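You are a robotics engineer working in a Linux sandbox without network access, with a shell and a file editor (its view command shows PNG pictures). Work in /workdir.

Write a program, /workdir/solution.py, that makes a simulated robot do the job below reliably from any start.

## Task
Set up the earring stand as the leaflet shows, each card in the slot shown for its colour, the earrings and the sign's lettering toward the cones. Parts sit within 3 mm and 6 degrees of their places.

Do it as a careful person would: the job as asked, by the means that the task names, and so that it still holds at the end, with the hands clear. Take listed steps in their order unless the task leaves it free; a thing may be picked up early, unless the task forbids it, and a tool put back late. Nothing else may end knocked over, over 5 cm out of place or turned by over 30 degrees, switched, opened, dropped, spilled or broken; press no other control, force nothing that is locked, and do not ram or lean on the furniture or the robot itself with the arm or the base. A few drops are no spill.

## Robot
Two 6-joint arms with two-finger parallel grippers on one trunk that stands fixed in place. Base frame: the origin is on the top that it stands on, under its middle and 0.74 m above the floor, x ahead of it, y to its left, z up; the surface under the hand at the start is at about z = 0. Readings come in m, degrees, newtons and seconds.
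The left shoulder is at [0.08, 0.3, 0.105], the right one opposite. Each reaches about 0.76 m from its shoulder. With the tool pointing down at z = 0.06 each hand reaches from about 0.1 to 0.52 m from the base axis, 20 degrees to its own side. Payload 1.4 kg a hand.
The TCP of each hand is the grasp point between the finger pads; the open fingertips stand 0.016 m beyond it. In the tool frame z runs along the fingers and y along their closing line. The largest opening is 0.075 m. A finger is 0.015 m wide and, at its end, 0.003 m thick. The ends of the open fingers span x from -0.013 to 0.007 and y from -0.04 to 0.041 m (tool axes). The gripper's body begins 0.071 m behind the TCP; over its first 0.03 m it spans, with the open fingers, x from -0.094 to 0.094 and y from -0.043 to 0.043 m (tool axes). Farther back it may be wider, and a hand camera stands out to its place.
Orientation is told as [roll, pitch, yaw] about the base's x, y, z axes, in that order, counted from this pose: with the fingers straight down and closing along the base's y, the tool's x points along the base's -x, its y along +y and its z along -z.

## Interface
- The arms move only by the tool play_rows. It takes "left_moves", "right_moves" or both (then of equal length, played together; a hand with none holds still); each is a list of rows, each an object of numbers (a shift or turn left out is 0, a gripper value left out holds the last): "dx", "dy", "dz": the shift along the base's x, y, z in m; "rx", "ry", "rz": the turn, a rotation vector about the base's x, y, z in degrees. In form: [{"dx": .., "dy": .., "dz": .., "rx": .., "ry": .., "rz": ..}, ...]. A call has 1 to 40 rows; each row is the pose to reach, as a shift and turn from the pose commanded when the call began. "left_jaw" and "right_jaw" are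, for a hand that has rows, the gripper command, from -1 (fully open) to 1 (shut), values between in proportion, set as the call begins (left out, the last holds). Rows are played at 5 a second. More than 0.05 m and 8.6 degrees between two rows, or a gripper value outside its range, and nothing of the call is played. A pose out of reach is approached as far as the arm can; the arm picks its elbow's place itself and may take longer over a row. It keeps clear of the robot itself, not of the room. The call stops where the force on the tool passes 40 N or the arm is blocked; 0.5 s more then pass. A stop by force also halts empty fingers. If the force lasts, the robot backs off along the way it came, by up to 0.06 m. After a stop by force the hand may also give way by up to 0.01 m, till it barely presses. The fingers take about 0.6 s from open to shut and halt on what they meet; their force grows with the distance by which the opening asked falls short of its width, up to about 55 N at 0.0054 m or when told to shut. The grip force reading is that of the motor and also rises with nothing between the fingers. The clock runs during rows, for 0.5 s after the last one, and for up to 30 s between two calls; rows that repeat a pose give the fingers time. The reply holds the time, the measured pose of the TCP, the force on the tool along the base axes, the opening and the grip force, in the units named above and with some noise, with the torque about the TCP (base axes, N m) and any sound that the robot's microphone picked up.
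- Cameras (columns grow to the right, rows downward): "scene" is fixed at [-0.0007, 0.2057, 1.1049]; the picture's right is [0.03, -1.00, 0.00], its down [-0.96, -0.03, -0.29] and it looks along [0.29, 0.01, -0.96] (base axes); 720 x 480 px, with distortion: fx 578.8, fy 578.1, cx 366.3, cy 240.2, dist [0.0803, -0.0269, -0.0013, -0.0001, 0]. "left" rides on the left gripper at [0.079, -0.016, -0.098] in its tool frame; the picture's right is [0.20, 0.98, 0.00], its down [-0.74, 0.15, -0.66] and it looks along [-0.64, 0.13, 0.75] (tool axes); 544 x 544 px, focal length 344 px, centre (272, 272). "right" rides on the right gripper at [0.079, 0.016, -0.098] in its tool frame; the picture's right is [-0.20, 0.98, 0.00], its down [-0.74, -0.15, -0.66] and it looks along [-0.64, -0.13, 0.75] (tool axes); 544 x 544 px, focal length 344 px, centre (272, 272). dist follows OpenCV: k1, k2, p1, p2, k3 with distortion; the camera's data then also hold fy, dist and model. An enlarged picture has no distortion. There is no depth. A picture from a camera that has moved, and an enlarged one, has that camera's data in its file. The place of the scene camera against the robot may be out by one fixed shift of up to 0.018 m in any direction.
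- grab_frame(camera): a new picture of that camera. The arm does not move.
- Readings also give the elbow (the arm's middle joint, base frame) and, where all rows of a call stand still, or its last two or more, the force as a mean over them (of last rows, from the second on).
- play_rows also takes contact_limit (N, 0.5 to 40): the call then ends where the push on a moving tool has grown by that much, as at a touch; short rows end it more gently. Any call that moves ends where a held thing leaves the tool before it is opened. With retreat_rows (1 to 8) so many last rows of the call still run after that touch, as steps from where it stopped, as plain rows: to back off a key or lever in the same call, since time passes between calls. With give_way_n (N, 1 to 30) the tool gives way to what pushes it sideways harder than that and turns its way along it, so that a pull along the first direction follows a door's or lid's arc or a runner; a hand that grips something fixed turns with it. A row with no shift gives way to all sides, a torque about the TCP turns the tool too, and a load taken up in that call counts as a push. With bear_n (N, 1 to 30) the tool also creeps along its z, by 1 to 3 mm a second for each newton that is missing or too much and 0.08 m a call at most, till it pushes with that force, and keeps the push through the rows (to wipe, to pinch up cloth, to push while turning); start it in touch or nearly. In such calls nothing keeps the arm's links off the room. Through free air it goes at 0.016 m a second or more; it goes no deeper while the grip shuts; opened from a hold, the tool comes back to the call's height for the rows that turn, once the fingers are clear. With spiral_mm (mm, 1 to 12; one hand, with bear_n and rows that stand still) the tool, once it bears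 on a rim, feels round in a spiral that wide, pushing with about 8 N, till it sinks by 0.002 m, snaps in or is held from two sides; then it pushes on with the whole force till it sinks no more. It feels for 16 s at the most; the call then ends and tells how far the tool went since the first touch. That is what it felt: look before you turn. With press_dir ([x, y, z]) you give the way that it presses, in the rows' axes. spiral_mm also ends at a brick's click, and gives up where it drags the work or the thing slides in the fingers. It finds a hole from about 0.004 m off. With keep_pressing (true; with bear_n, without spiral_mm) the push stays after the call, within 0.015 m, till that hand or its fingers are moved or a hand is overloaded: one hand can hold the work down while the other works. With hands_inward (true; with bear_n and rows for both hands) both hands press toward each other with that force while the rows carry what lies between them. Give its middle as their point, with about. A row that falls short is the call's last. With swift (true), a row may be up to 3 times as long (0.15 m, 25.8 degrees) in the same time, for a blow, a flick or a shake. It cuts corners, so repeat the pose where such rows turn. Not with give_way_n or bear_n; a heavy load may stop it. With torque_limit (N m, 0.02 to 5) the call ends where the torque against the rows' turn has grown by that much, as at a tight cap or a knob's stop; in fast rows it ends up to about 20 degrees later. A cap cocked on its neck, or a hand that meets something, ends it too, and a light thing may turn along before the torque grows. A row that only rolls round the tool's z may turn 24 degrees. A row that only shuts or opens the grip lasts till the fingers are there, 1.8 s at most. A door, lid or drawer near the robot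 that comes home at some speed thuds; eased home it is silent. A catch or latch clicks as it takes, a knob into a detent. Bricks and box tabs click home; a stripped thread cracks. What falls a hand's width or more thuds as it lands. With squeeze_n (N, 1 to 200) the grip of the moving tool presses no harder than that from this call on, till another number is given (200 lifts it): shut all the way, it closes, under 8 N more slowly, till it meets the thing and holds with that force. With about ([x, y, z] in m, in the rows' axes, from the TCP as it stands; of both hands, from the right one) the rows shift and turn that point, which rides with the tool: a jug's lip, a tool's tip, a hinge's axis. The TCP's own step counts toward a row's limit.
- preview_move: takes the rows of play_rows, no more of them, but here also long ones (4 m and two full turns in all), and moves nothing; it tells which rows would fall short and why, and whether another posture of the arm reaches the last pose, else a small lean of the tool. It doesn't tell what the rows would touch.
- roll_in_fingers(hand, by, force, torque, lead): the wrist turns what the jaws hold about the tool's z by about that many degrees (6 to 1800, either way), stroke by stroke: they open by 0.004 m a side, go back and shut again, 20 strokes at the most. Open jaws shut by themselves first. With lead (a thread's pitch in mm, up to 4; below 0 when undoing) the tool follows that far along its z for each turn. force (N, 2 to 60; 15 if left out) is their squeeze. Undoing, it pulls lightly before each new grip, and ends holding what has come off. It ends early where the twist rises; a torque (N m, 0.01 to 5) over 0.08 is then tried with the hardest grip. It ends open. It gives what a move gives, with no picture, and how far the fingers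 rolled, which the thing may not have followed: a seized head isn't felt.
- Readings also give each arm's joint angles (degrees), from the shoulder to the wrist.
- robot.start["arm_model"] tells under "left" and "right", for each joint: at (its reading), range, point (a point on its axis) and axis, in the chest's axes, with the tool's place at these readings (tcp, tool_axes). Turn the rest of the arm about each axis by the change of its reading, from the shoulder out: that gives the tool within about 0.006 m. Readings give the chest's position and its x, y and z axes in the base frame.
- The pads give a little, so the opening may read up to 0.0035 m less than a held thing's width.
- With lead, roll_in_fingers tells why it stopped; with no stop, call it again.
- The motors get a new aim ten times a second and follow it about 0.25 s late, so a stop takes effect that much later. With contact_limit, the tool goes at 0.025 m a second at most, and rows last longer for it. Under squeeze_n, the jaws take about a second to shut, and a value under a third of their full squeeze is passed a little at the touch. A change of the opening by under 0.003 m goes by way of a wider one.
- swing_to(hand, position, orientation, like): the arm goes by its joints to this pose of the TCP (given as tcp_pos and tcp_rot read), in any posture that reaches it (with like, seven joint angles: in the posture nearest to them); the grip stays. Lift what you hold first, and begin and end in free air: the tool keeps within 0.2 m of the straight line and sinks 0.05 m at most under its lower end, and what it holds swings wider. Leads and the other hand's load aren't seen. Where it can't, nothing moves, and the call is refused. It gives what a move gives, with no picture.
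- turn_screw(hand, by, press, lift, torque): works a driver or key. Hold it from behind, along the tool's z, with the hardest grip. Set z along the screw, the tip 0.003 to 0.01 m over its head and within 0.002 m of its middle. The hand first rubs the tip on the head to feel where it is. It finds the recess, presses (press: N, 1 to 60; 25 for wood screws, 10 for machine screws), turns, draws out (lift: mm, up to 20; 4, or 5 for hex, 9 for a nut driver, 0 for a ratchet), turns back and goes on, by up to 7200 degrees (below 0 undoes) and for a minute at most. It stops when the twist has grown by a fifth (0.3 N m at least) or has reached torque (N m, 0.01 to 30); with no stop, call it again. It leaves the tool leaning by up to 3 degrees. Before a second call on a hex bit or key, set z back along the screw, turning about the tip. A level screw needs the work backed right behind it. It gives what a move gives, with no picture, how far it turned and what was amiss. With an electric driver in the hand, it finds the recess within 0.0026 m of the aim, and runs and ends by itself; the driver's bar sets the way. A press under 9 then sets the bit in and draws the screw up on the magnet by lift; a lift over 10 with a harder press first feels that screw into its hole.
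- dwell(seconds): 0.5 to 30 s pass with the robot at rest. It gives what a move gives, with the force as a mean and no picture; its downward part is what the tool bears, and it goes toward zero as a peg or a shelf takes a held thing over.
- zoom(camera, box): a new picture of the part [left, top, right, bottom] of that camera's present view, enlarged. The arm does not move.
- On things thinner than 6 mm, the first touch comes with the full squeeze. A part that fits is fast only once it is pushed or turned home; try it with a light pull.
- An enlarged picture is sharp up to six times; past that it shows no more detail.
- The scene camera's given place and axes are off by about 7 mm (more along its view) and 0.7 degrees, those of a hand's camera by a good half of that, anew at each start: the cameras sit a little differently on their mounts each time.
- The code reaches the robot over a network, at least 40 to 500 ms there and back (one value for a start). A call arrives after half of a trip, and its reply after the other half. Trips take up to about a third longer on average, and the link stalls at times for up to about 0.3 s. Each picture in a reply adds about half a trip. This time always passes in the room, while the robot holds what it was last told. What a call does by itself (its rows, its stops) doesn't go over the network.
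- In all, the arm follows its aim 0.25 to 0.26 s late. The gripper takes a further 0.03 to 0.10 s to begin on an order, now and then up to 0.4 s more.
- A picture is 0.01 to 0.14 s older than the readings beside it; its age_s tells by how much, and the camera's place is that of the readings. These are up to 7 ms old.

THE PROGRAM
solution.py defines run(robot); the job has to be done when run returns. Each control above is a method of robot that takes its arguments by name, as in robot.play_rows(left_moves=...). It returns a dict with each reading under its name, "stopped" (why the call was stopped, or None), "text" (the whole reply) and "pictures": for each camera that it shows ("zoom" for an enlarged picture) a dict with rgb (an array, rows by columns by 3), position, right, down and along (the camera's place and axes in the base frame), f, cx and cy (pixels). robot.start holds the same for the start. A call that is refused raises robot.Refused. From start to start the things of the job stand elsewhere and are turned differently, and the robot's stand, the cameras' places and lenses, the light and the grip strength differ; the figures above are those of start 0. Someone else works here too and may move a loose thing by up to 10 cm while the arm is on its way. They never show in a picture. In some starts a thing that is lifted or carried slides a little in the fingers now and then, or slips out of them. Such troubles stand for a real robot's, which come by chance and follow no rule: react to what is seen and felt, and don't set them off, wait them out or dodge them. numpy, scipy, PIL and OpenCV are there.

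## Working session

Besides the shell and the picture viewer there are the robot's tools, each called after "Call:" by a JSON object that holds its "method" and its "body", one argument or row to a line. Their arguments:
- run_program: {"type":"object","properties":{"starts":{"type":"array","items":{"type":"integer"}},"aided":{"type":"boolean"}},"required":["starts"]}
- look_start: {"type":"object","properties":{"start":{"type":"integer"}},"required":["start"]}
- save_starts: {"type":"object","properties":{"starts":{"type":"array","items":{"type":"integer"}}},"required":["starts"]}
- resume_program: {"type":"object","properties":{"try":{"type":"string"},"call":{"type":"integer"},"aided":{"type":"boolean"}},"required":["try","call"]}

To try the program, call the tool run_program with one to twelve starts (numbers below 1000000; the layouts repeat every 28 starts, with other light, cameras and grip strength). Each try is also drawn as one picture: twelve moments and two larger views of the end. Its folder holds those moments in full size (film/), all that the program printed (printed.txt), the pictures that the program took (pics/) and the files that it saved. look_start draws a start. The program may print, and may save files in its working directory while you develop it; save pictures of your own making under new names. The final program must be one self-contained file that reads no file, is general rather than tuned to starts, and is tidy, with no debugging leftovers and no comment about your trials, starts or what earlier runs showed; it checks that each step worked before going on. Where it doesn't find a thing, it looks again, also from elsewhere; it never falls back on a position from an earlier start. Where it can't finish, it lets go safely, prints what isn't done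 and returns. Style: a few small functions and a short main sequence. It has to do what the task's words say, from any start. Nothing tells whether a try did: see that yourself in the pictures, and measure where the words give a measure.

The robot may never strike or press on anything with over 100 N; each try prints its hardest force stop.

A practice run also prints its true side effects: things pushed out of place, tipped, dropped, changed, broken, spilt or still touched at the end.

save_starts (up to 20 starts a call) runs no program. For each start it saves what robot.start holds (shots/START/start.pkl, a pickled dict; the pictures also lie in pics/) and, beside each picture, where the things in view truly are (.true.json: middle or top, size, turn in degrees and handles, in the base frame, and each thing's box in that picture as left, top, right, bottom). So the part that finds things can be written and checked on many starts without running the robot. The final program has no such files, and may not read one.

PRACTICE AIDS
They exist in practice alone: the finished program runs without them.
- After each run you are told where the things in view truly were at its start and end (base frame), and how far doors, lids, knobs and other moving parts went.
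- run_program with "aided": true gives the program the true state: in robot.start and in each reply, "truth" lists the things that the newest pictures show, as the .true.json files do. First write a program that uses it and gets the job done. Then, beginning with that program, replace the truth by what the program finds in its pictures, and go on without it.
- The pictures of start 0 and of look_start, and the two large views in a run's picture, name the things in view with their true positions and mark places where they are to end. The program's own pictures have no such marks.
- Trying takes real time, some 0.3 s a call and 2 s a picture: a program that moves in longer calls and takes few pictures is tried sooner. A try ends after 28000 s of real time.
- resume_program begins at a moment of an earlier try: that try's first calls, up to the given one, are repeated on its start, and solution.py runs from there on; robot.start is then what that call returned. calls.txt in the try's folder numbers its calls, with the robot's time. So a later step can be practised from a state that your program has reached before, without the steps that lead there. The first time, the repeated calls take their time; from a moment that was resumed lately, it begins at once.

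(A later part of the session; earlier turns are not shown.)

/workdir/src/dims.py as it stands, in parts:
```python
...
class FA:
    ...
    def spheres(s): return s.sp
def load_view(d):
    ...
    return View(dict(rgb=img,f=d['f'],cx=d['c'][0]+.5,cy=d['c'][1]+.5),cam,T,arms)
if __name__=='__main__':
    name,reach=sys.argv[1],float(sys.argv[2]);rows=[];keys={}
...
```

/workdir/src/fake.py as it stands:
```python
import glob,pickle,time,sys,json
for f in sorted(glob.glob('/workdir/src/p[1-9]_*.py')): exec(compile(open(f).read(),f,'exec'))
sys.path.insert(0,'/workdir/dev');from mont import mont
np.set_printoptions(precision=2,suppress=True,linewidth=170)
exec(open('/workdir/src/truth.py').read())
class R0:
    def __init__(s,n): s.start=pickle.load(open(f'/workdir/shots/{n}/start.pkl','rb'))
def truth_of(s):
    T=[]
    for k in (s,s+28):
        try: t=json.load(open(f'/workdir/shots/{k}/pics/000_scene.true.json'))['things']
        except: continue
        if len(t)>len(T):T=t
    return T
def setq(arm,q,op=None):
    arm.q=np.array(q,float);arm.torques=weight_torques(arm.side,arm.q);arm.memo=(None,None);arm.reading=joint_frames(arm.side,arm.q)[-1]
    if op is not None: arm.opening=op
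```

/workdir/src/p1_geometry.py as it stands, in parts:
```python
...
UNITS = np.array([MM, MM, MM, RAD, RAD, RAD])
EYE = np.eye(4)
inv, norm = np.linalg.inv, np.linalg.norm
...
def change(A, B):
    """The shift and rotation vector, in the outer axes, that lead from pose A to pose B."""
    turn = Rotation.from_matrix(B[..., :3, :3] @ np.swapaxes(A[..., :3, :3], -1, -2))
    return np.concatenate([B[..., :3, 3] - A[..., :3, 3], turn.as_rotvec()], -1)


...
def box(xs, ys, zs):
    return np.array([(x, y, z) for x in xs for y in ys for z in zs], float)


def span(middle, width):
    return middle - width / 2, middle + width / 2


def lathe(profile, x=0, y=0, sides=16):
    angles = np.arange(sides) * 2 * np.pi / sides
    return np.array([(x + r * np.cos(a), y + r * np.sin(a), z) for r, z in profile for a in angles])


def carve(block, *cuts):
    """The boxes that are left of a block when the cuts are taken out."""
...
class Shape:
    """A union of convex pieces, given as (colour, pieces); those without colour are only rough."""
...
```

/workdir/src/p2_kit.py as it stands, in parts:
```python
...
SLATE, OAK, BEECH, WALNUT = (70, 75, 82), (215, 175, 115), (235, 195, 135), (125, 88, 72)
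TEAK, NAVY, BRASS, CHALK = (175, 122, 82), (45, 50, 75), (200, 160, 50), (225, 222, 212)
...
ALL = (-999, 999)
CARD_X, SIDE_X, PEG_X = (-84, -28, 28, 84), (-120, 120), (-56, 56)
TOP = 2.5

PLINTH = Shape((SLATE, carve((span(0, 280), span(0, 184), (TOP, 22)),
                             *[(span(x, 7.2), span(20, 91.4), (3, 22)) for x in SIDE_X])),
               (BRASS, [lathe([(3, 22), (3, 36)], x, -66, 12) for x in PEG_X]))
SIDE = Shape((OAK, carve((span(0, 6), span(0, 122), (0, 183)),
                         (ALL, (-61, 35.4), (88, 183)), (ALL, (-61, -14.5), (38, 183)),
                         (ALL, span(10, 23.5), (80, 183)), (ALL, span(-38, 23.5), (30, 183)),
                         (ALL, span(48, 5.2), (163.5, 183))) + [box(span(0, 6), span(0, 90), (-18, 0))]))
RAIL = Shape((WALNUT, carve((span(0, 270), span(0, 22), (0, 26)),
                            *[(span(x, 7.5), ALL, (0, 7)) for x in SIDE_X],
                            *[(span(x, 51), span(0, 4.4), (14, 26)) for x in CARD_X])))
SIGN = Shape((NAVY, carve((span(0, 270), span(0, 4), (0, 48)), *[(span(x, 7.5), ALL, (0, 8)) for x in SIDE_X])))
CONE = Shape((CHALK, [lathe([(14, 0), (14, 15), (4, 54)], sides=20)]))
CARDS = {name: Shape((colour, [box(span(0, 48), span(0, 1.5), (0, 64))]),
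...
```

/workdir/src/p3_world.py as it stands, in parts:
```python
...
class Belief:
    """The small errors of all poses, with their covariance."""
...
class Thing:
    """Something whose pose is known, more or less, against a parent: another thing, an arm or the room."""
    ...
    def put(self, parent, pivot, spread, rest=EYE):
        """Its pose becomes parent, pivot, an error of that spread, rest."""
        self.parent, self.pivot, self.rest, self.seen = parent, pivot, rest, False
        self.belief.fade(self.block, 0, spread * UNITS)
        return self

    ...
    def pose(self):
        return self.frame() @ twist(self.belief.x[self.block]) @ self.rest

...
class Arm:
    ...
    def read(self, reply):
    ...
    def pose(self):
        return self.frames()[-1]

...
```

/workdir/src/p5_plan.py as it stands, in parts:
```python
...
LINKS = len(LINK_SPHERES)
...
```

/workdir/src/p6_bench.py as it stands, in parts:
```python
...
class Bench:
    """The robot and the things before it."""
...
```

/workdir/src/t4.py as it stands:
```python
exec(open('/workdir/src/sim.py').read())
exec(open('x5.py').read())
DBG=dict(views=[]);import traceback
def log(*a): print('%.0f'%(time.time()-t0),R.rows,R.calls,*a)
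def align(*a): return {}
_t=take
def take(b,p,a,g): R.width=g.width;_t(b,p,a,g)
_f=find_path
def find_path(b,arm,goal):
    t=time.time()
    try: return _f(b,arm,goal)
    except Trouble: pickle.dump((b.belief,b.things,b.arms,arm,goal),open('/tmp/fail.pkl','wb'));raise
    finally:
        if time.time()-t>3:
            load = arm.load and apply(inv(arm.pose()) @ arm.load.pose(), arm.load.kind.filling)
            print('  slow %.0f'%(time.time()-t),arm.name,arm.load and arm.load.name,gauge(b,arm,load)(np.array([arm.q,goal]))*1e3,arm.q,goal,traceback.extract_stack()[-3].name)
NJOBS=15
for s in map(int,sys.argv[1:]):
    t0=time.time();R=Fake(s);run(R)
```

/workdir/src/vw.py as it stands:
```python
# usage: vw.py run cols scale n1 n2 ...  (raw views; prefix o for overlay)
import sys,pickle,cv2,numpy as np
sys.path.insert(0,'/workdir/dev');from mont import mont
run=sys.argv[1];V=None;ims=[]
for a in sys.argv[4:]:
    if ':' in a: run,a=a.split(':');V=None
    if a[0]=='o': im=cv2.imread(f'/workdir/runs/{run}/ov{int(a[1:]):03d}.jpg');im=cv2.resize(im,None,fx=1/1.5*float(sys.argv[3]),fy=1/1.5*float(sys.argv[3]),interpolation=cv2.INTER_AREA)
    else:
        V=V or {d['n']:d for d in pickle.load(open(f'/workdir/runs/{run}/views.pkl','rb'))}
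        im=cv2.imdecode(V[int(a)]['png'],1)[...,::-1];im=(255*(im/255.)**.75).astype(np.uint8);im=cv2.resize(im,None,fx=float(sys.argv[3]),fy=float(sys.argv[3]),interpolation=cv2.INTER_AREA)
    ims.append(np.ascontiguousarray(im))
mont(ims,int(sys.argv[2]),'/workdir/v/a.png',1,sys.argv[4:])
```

View /workdir/v/a.png

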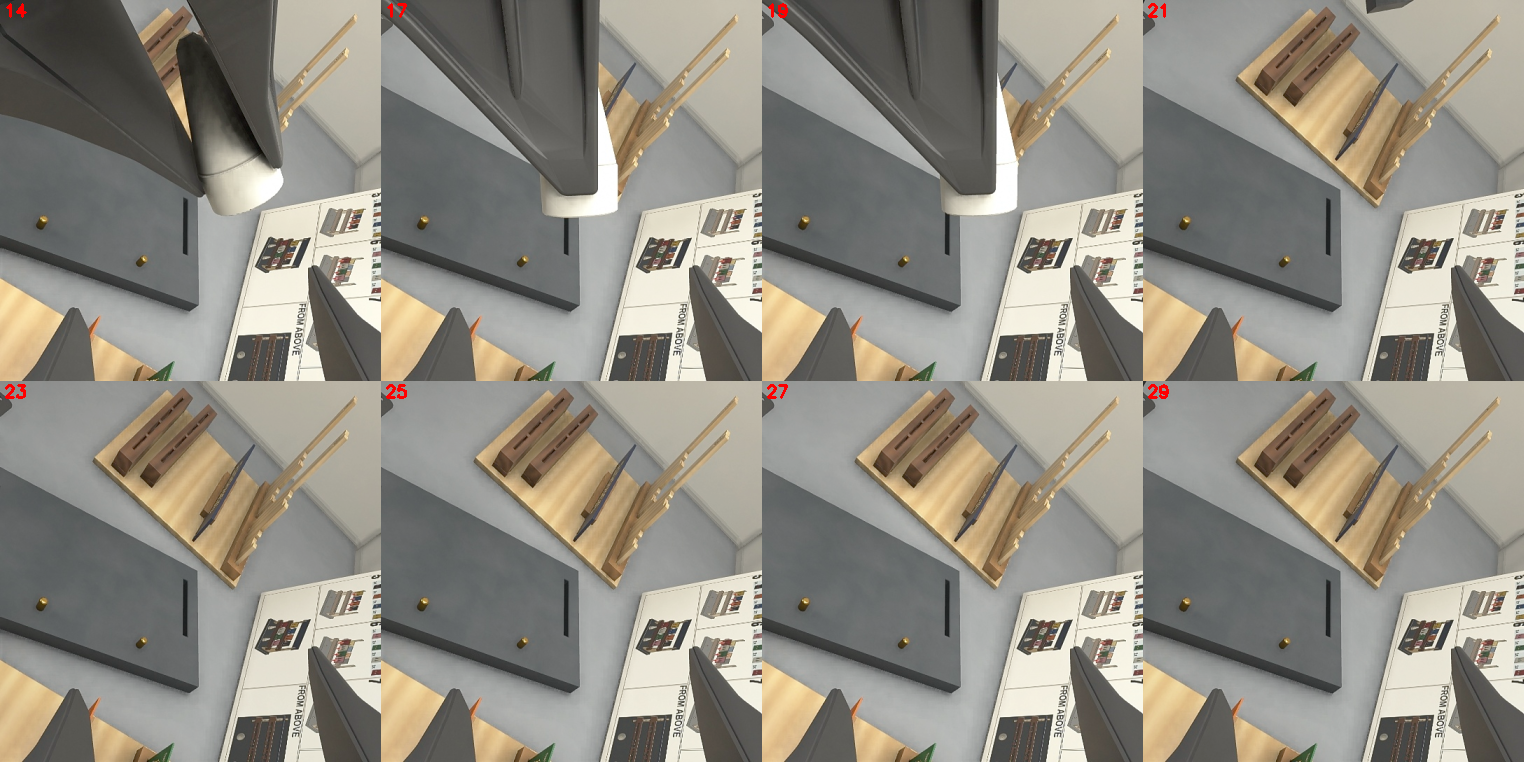

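```bash
cd /workdir/runs; sed -n 27,32p 011_start2/calls.txt | cut -c1-400; python ../src/vw.py 011_start0 4 0.8 14 17 19 22 24 26 28 30; cp ../v/a.png ../v/b.png;  python ../src/vw.py 011_start21 4 0.8 14 17 19 22 24 26 28 30
```

```text
27 80.9 s grab_frame
28 87.4 s play_rows
29 92.7 s play_rows
30 93.6 s play_rows
31 94.4 s play_rows
32 95.2 s play_rowsTraceback (most recent call last):
  File "/workdir/runs/../src/vw.py", line 10, in <module>
    im=cv2.imdecode(V[int(a)]['png'],1)[...,::-1];im=(255*(im/255.)**.75).astype(np.uint8);im=cv2.resize(im,None,fx=float(sys.argv[3]),fy=float(sys.argv[3]),interpolation=cv2.INTER_AREA)
                    ~^^^^^^^^
KeyError: 30
Traceback (most recent call last):
  File "/workdir/runs/../src/vw.py", line 10, in <module>
    im=cv2.imdecode(V[int(a)]['png'],1)[...,::-1];im=(255*(im/255.)**.75).astype(np.uint8);im=cv2.resize(im,None,fx=float(sys.argv[3]),fy=float(sys.argv[3]),interpolation=cv2.INTER_AREA)
                    ~^^^^^^^^
KeyError: 30
```

View /workdir/v/b.png

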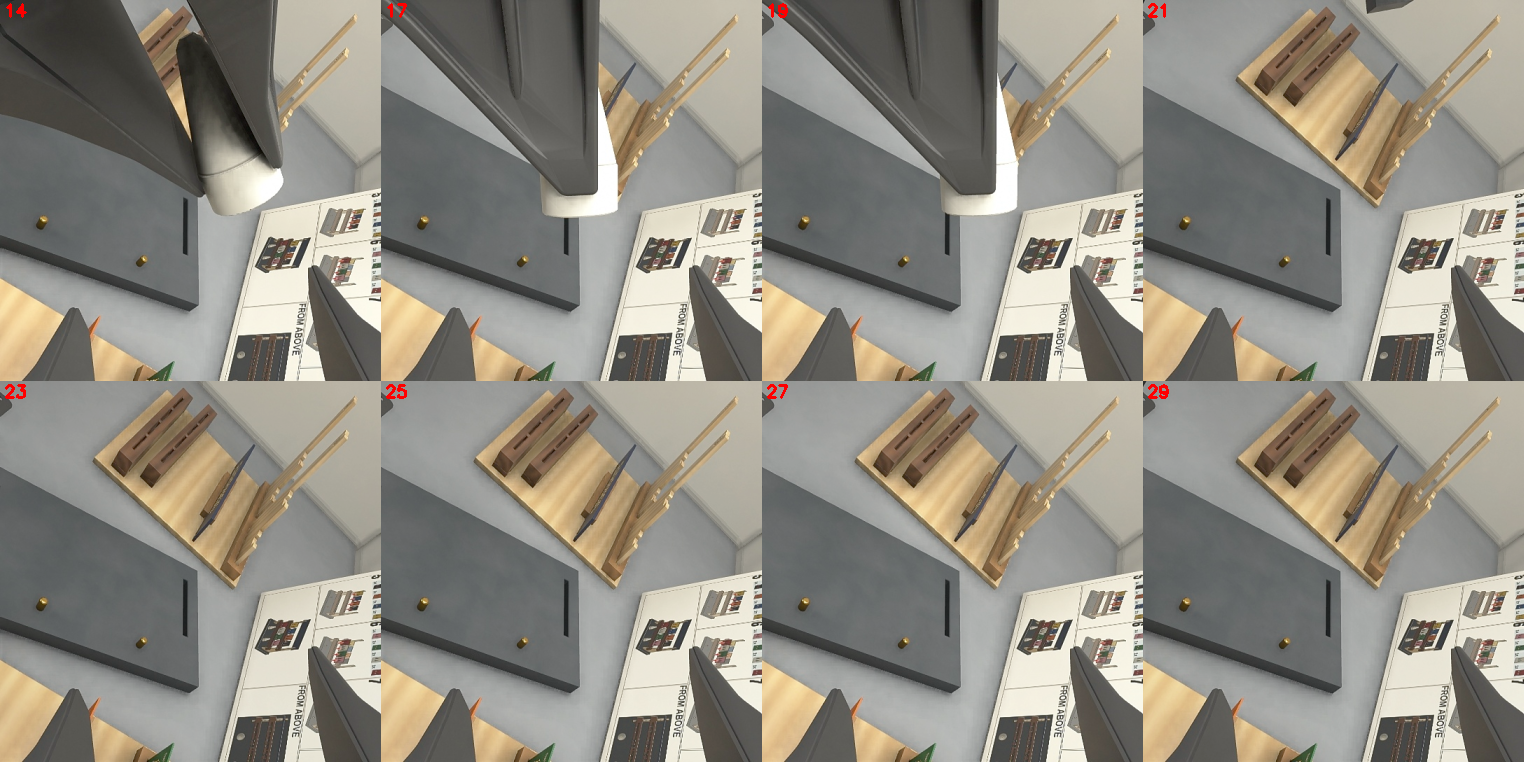

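View /workdir/v/a.png

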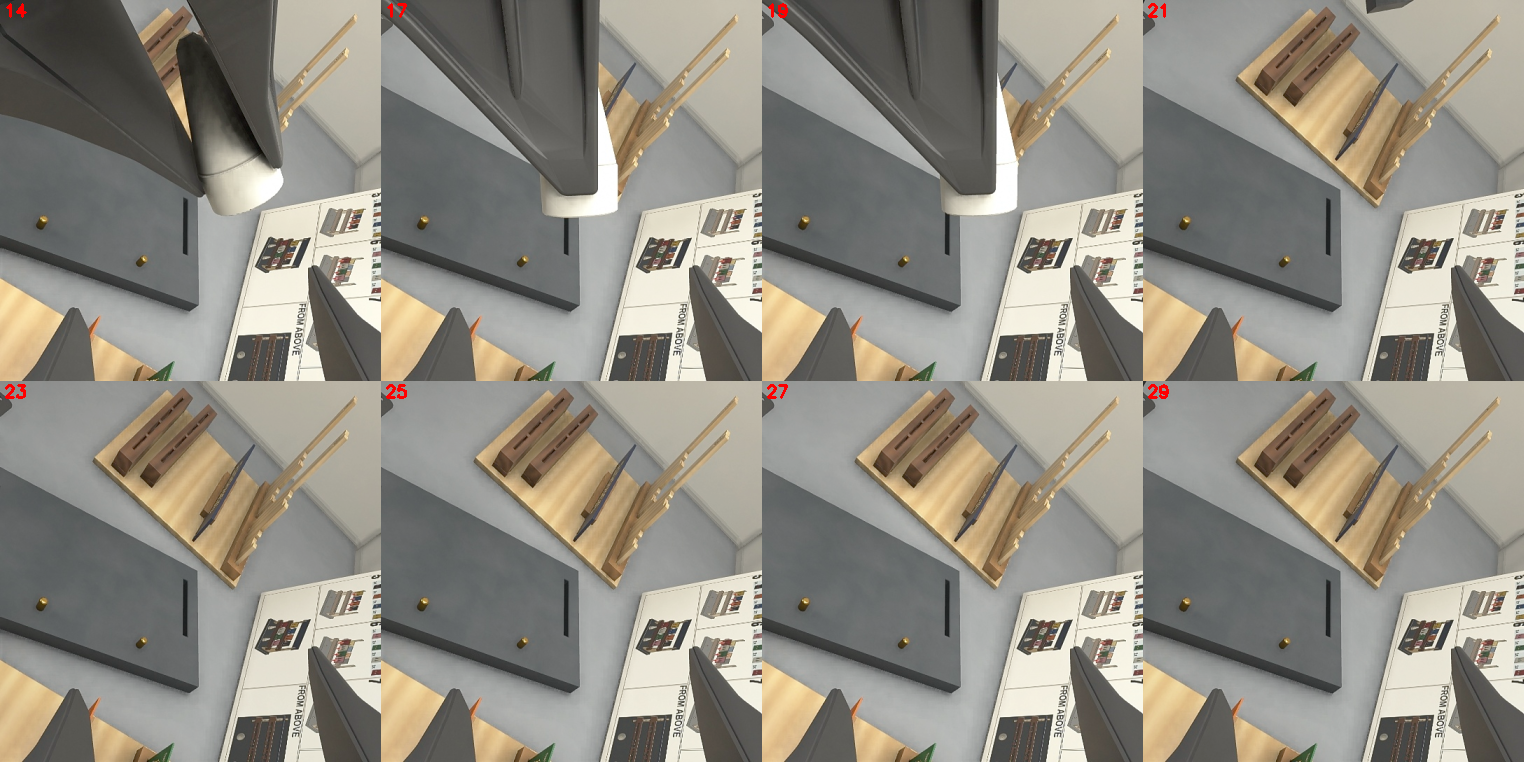

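```bash
cd /workdir/runs; python ../src/vw.py 011_start0 4 0.75 14 17 19 21 25 27 29 13 011_start21:14 17 19 21 23 25 27 29
```

```text
(no output)
```

View /workdir/v/a.png

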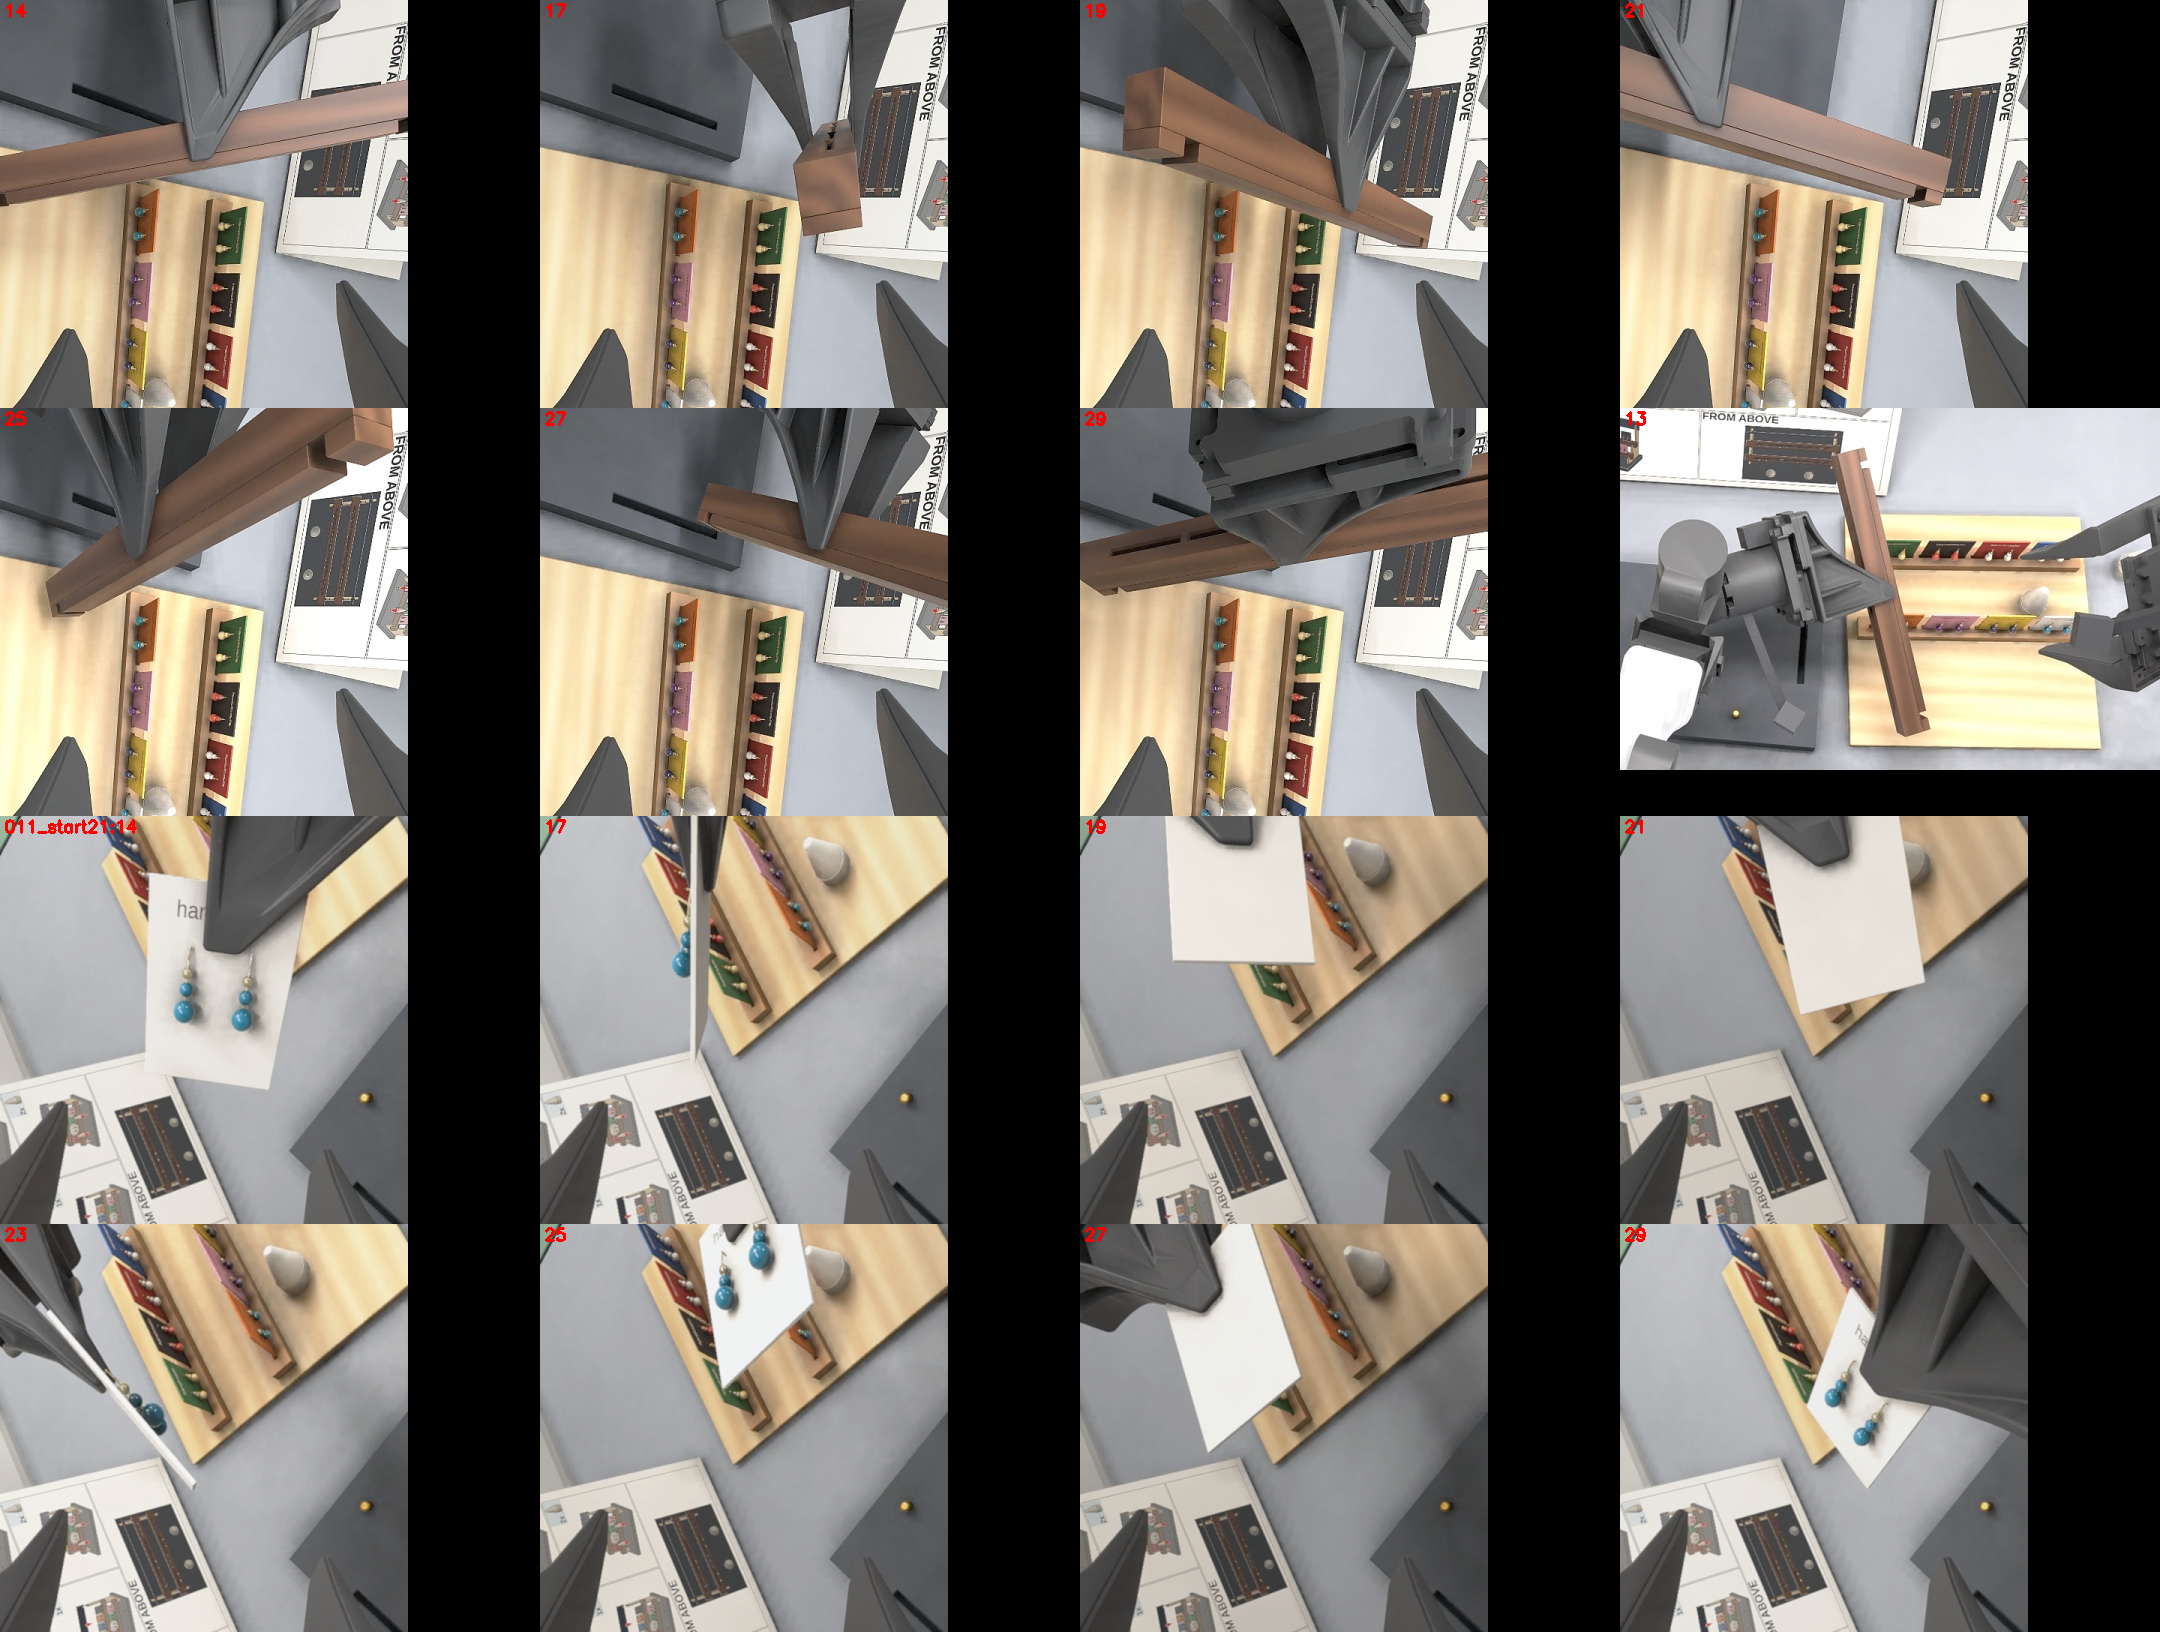

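```bash
cd /workdir; cat > solution.py <<'EOF'
def run(robot):
    print(robot.start['text'][:900]); print([k for k in robot.start])
    r = robot.preview_move(left_moves=[dict(dx=0.01), dict(dy=-0.04), dict(dy=-0.08,dx=-.04), dict(dy=-0.2,dx=-.2)]); print(r['text'][:700], list(r))
EOF
cd src; export OMP_NUM_THREADS=1; python dims.py rail 3 ../runs/011_start0;  python dims.py card 3 ../runs/011_start21
```

```text
rail 30 views
-x -135.0>-135.1(0.2) | +x -123.8>-123.9(0.3) | +x -123.7>-123.8(0.3) | -x -116.3>-116.6(0.3) | -x -116.2>-116.6(0.3) | +x -109.5>-110.2(0.3) | -x -58.5>-58.3(0.3) | +x -53.5>-53.9(0.3) | -x -2.5>-2.4(0.4) | +x 2.5>2.6(0.4) | -x 53.5>53.4(0.5) | +x 58.5>58.9(0.6) | -x 109.5>110.2(0.3) | +x 116.2>116.4(0.2) | +x 116.3>116.4(0.2) | -x 123.7>123.7(0.2) | -x 123.8>123.9(0.2) | +x 135.0>135.1(0.2) | -y -11.0>-11.0(0.1) | +y -2.2>-2.2(0.2) | -y -2.2>-3.0(0.3) | -y 2.2>2.5(0.1) | +y 2.2>2.8(0.2) | +y 11.0>10.9(0.1) | -z 0.0>0.1(0.1) | -z 7.0>7.1(0.2) | +z 7.0>7.0(0.2) | -z 14.0>10.6(0.6) | +z 26.0>25.9(0.1) | 
card 116 views
-x -24.0>-24.4(0.1) | +x 24.0>24.0(0.1) | -y -0.8>-0.3(0.1) | -y -0.7>-0.2(0.1) | +y 0.7>-0.2(0.1) | +y 0.8>-0.1(0.1) | -z -0.0>-0.1(0.1) | +z 64.0>64.4(0.1) | 
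```

Call:
{"method": "resume_program", "body": {
  "try": "011_start2",
  "call": 29
}}

```text
start 2: the program ran to its end; ended at 92 s after 1 calls; force stops 0; side effects: none; picture: runs/012_start2/film.png
truly, at the start (base frame, m): slate plinth middle [0.282, 0.216, 0.018], turned 18.0 degrees; stepped side middle [0.452, 0.616, 0.112], turned -4.0 degrees; slotted rail middle [0.284, 0.581, 0.022], turned 84.0 degrees; ring cone middle [0.144, -0.158, 0.01], turned 54.0 degrees; stepped side middle [0.442, 0.472, 0.112], turned -4.0 degrees; slotted rail middle [0.242, 0.556, 0.022], turned -94.0 degrees; ring cone middle [0.134, -0.015, 0.027], turned 54.0 degrees; red display card middle [0.408, -0.088, 0.044], turned -90.0 degrees; white display card middle [0.328, -0.144, 0.044], turned -90.0 degrees; green display card middle [0.408, 0.024, 0.044], turned -90.0 degrees; pink display card middle [0.328, -0.032, 0.044], turned -90.0 degrees; yellow display card middle [0.328, -0.088, 0.044], turned -90.0 degrees; blue display card middle [0.408, -0.144, 0.044], turned -90.0 degrees; orange display card middle [0.328, 0.024, 0.044], turned -90.0 degrees; black display card middle [0.408, -0.032, 0.044], turned -90.0 degrees; earring sign middle [0.377, 0.546, 0.033], turned -94.0 degrees
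truly, at the end (base frame, m): slate plinth middle [0.282, 0.216, 0.018], turned 18.0 degrees; stepped side middle [0.452, 0.616, 0.112], turned -4.0 degrees; slotted rail middle [0.284, 0.581, 0.022], turned 84.0 degrees; ring cone middle [0.144, -0.158, 0.01], turned 54.0 degrees; stepped side middle [0.442, 0.472, 0.112], turned -4.0 degrees; slotted rail middle [0.242, 0.556, 0.022], turned -94.0 degrees; ring cone middle [0.134, -0.015, 0.027], turned 54.0 degrees; red display card middle [0.408, -0.088, 0.044], turned -90.0 degrees; white display card middle [0.328, -0.144, 0.044], turned -90.0 degrees; green display card middle [0.408, 0.024, 0.044], turned -90.0 degrees; pink display card middle [0.328, -0.032, 0.044], turned -90.0 degrees; yellow display card middle [0.328, -0.088, 0.044], turned -90.0 degrees; blue display card middle [0.408, -0.144, 0.044], turned -90.0 degrees; orange display card middle [0.328, 0.024, 0.044], turned -90.0 degrees; black display card middle [0.408, -0.032, 0.044], turned -90.0 degrees; earring sign middle [0.377, 0.546, 0.033], turned -94.0 degrees
time_s: 92.0
left_tcp_pos: [0.2453, 0.2645, 0.1092]
left_tcp_rot: [-9.8, 31.8, 122.9]
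left_wrist_force: [0.6, 0.5, -0.3]
left_torque: [-0.02, 0.01, 0.05]
left_opening: 0.0751
left_gripper_force: 0.0
left_joint angles: [-29.2, -43.5, 0.0, 147.1, 62.7, 59.6, 100.3]
left_elbow: [-0.0837, 0.2206, 0.2982]
left hand out of reach, approached as far as the arm can: row 21 (row 21: the arm would meet the robot's body; short by 0.007 m and 8.0 degrees)
right_tcp_pos: [0.2917, -0.3004, 0.2124]
right_tcp_rot: [-0.7, -79.6, 0.9]
right_wrist_force: [-0.7, 0.2, 0.2]
right_torque: [0.0, 0.03, -0.01]
right_opening: 0.0748
right_gripper_force: 0.0
right_joint angles: [-0.4, -69.7, 0.0, 149.6, 20.5, 89.4, -0.2]
right_elbow: [-0.1687, -0.299, 0.1973]
left joints allow a turn about the tool's z of: [250.0, 0.0]
chest position: [0.0001, -0.0001, 0.105]
chest axes: [[1.0, 0.0, 0.0], [0.0, 1.0, 0.0], [0.0, 0.0,
['stopped', 'text', 'time_s', 'left_tcp_pos', 'left_tcp_rot', 'left_wrist_force', 'left_torque', 'left_opening', 'left_gripper_force', 'left_joint angles', 'left_elbow', 'left hand out of reach, approached as far as the arm can', 'right_tcp_pos', 'right_tcp_rot', 'right_wrist_force', 'right_torque', 'right_opening', 'right_gripper_force', 'right_joint angles', 'right_elbow', "left joints allow a turn about the tool's z of", 'chest position', 'chest axes', 'pictures', 'arm_model']
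left hand would fall short: row 2, 3, 4 (row 2: joint 6 at its end (1 is at the shoulder); short by 0.01 m and 0.0 degrees; another posture of the arm reaches the last pose) ['stopped', 'text', 'left hand would fall short', 'pictures']
```

```bash
cd /workdir/src; python - <<'EOF'
s=open('p2_kit.py').read()
a=s.index("PLINTH = ");b=s.index("CONE = ")
s=s[:a]+'''PLINTH = Shape((SLATE, carve((span(0, 280), span(0, 184), (TOP, 22)),
                             *[(span(x, 7.4), span(20, 91.4), (7, 22)) for x in SIDE_X])),
               (BRASS, [lathe([(3, 22), (3, 36)], x, -66, 12) for x in PEG_X]))
SIDE = Shape((OAK, carve((span(0, 6), span(0, 122), (0, 185)),
                         (ALL, (-61, 35), (90, 185)), (ALL, (-61, -14.5), (40, 185)),
                         (ALL, span(10, 23.4), (82, 185)), (ALL, span(-38, 23.4), (32, 185)),
                         (ALL, span(48, 5.4), (165.5, 185))) + [box(span(0, 6), span(0, 90), (-15, 0))]))
RAIL = Shape((WALNUT, carve((span(0, 270), span(0, 22), (0, 26)),
                            *[(span(x, 7.4), ALL, (0, 7)) for x in SIDE_X],
                            *[(span(x, 51.4), span(0, 4.8), (14, 26)) for x in CARD_X])))
SIGN = Shape((NAVY, carve((span(0, 270), span(0, 4), (0, 48)), *[(span(x, 7.4), ALL, (0, 8)) for x in SIDE_X])))
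'''+s[b:]
open('p2_kit.py','w').write(s)
EOF
cat > seat.py <<'EOF'
# usage: seat.py run name first last  -> pose of the things of that name that sit on the plinth, fitted freely
exec(open('/workdir/src/dims.py').read().split("if __name__")[0])
run,name,n0,n1=sys.argv[1:5];B=Belief();own={};pl=Thing(B,'plinth',PLINTH).put(None,EYE,np.zeros(6));cam=Thing(B,'c')
for d in pickle.load(open(f'/workdir/runs/{run}/views.pkl','rb')):
    if not int(n0)<=d['n']<=int(n1): continue
    v=load_view(d);P=[t for t in v.things if t.name=='plinth'][0];back=inv(P.pose());T=[];fit=[]
    for i,t in enumerate(v.things):
        if t is P: T.append(pl);continue
        if t.par=='plinth' and name in t.name:
            if i not in own: own[i]=Thing(B,t.name,t.shape).put(None,back@t.pose(),(2,2,2,1,1,1))
            T.append(own[i]);fit.append(own[i])
        else: t.pivot=back@t.pivot;T.append(t)
    v.things=T;v.camera=cam.put(None,back@d['T'],(1,1,1,.15,.15,.15));align(v,[pl]);m=align(v,[pl]+fit);print(d['n'],[int(x*100) for x in m.values()],end=' ')
print()
for t in own.values(): print(t.name,change(EYE,t.pose())/UNITS,np.sqrt(np.diag(B.cov))[t.block]/UNITS)
EOF
export OMP_NUM_THREADS=1; python seat.py 009_start9 side 20 33; python dims.py side 2.5 ../runs/010_start9 ../runs/010_start0 ../runs/010_start2 2>&1 | tail -1 | cut -c1-100; python - <<'EOF'
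exec(open('/workdir/src/fake.py').read())
b=Bench(R0(2));a=b.arms[0]
for q in ([29.2,-43.5,147.1,62.7,-30.4,100.3],[46,-58,154,67,-49,82],[27,-49,156,37,27,-110]):
    m,r=a.spheres(np.array([q],float));d=norm(m[0,LINKS:,None]-m[0,:LINKS],axis=-1)-r[LINKS:,None]-r[:LINKS];print(d.min(0)*1e3,a.hand[d[:,:6].min(1).argmin()]*1e3)
EOF
```

```text
20 [92, 76] 21 [49, 64] 22 [] 23 [] 24 [] 25 [99] 26 [99] 27 [89, 64] 28 [99] 29 [89, 75] 30 [84] 31 [89, 75] 32 [88] 33 [90, 77] 
side [120.37  22.62  22.24   0.64  -0.8    0.28] [0.12 0.27 0.56 0.21 0.12 0.09]
-x -3.0>-3.1(0.1) | +x 3.0>2.8(0.1) | -y -61.0>-61.0(0.1) | +y -49.7>-49.6(0.1) | -y -45.0>-46.6(0.3
[ 52.79  13.66  66.52 101.34 139.22 186.94 149.43 107.24  62.26  22.62  -7.83 -18.37 -12.  ] [-83.5  12.5 -60.   12.5 500. ]
[ 36.64   6.85  48.73  82.95 128.08 181.92 144.88 102.94  58.53  20.19  -7.87 -18.39 -12.  ] [-83.5  12.5 -60.   12.5 500. ]
[ 87.69  60.5   81.94 115.83 160.04 212.33 171.47 127.98  80.03  34.18  -7.82 -18.37 -12.  ] [ -44.    0. -166.   34.    0.]
```

```bash
cd /workdir/src; export OMP_NUM_THREADS=1; python dims.py side 3.5 ../runs/010_start9 ../runs/010_start0 ../runs/010_start2 ../runs/009_start9 2>&1 | tail -1
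```

```text
-x -3.0>-3.0(0.1) | +x 3.0>2.9(0.1) | -y -61.0>-60.9(0.1) | +y -49.7>-49.4(0.1) | -y -45.0>-44.9(0.3) | -y -26.3>-26.0(0.1) | -y -14.5>-14.5(0.1) | +y -1.7>-1.8(0.1) | -y 21.7>22.0(0.2) | -y 35.0>35.5(0.1) | +y 45.0>44.0(0.3) | +y 45.3>45.7(0.1) | -y 50.7>50.8(0.1) | +y 61.0>61.3(0.1) | -z -15.0>-19.1(0.3) | -z -0.0>-1.5(0.2) | -z 32.0>30.3(0.2) | +z 32.0>30.5(0.1) | -z 40.0>38.4(0.2) | +z 40.0>38.4(0.1) | -z 82.0>80.8(0.3) | +z 82.0>80.6(0.1) | -z 90.0>88.9(0.2) | +z 90.0>88.6(0.1) | -z 165.5>164.7(0.5) | +z 165.5>164.4(0.5) | +z 185.0>183.9(0.2) | 
```

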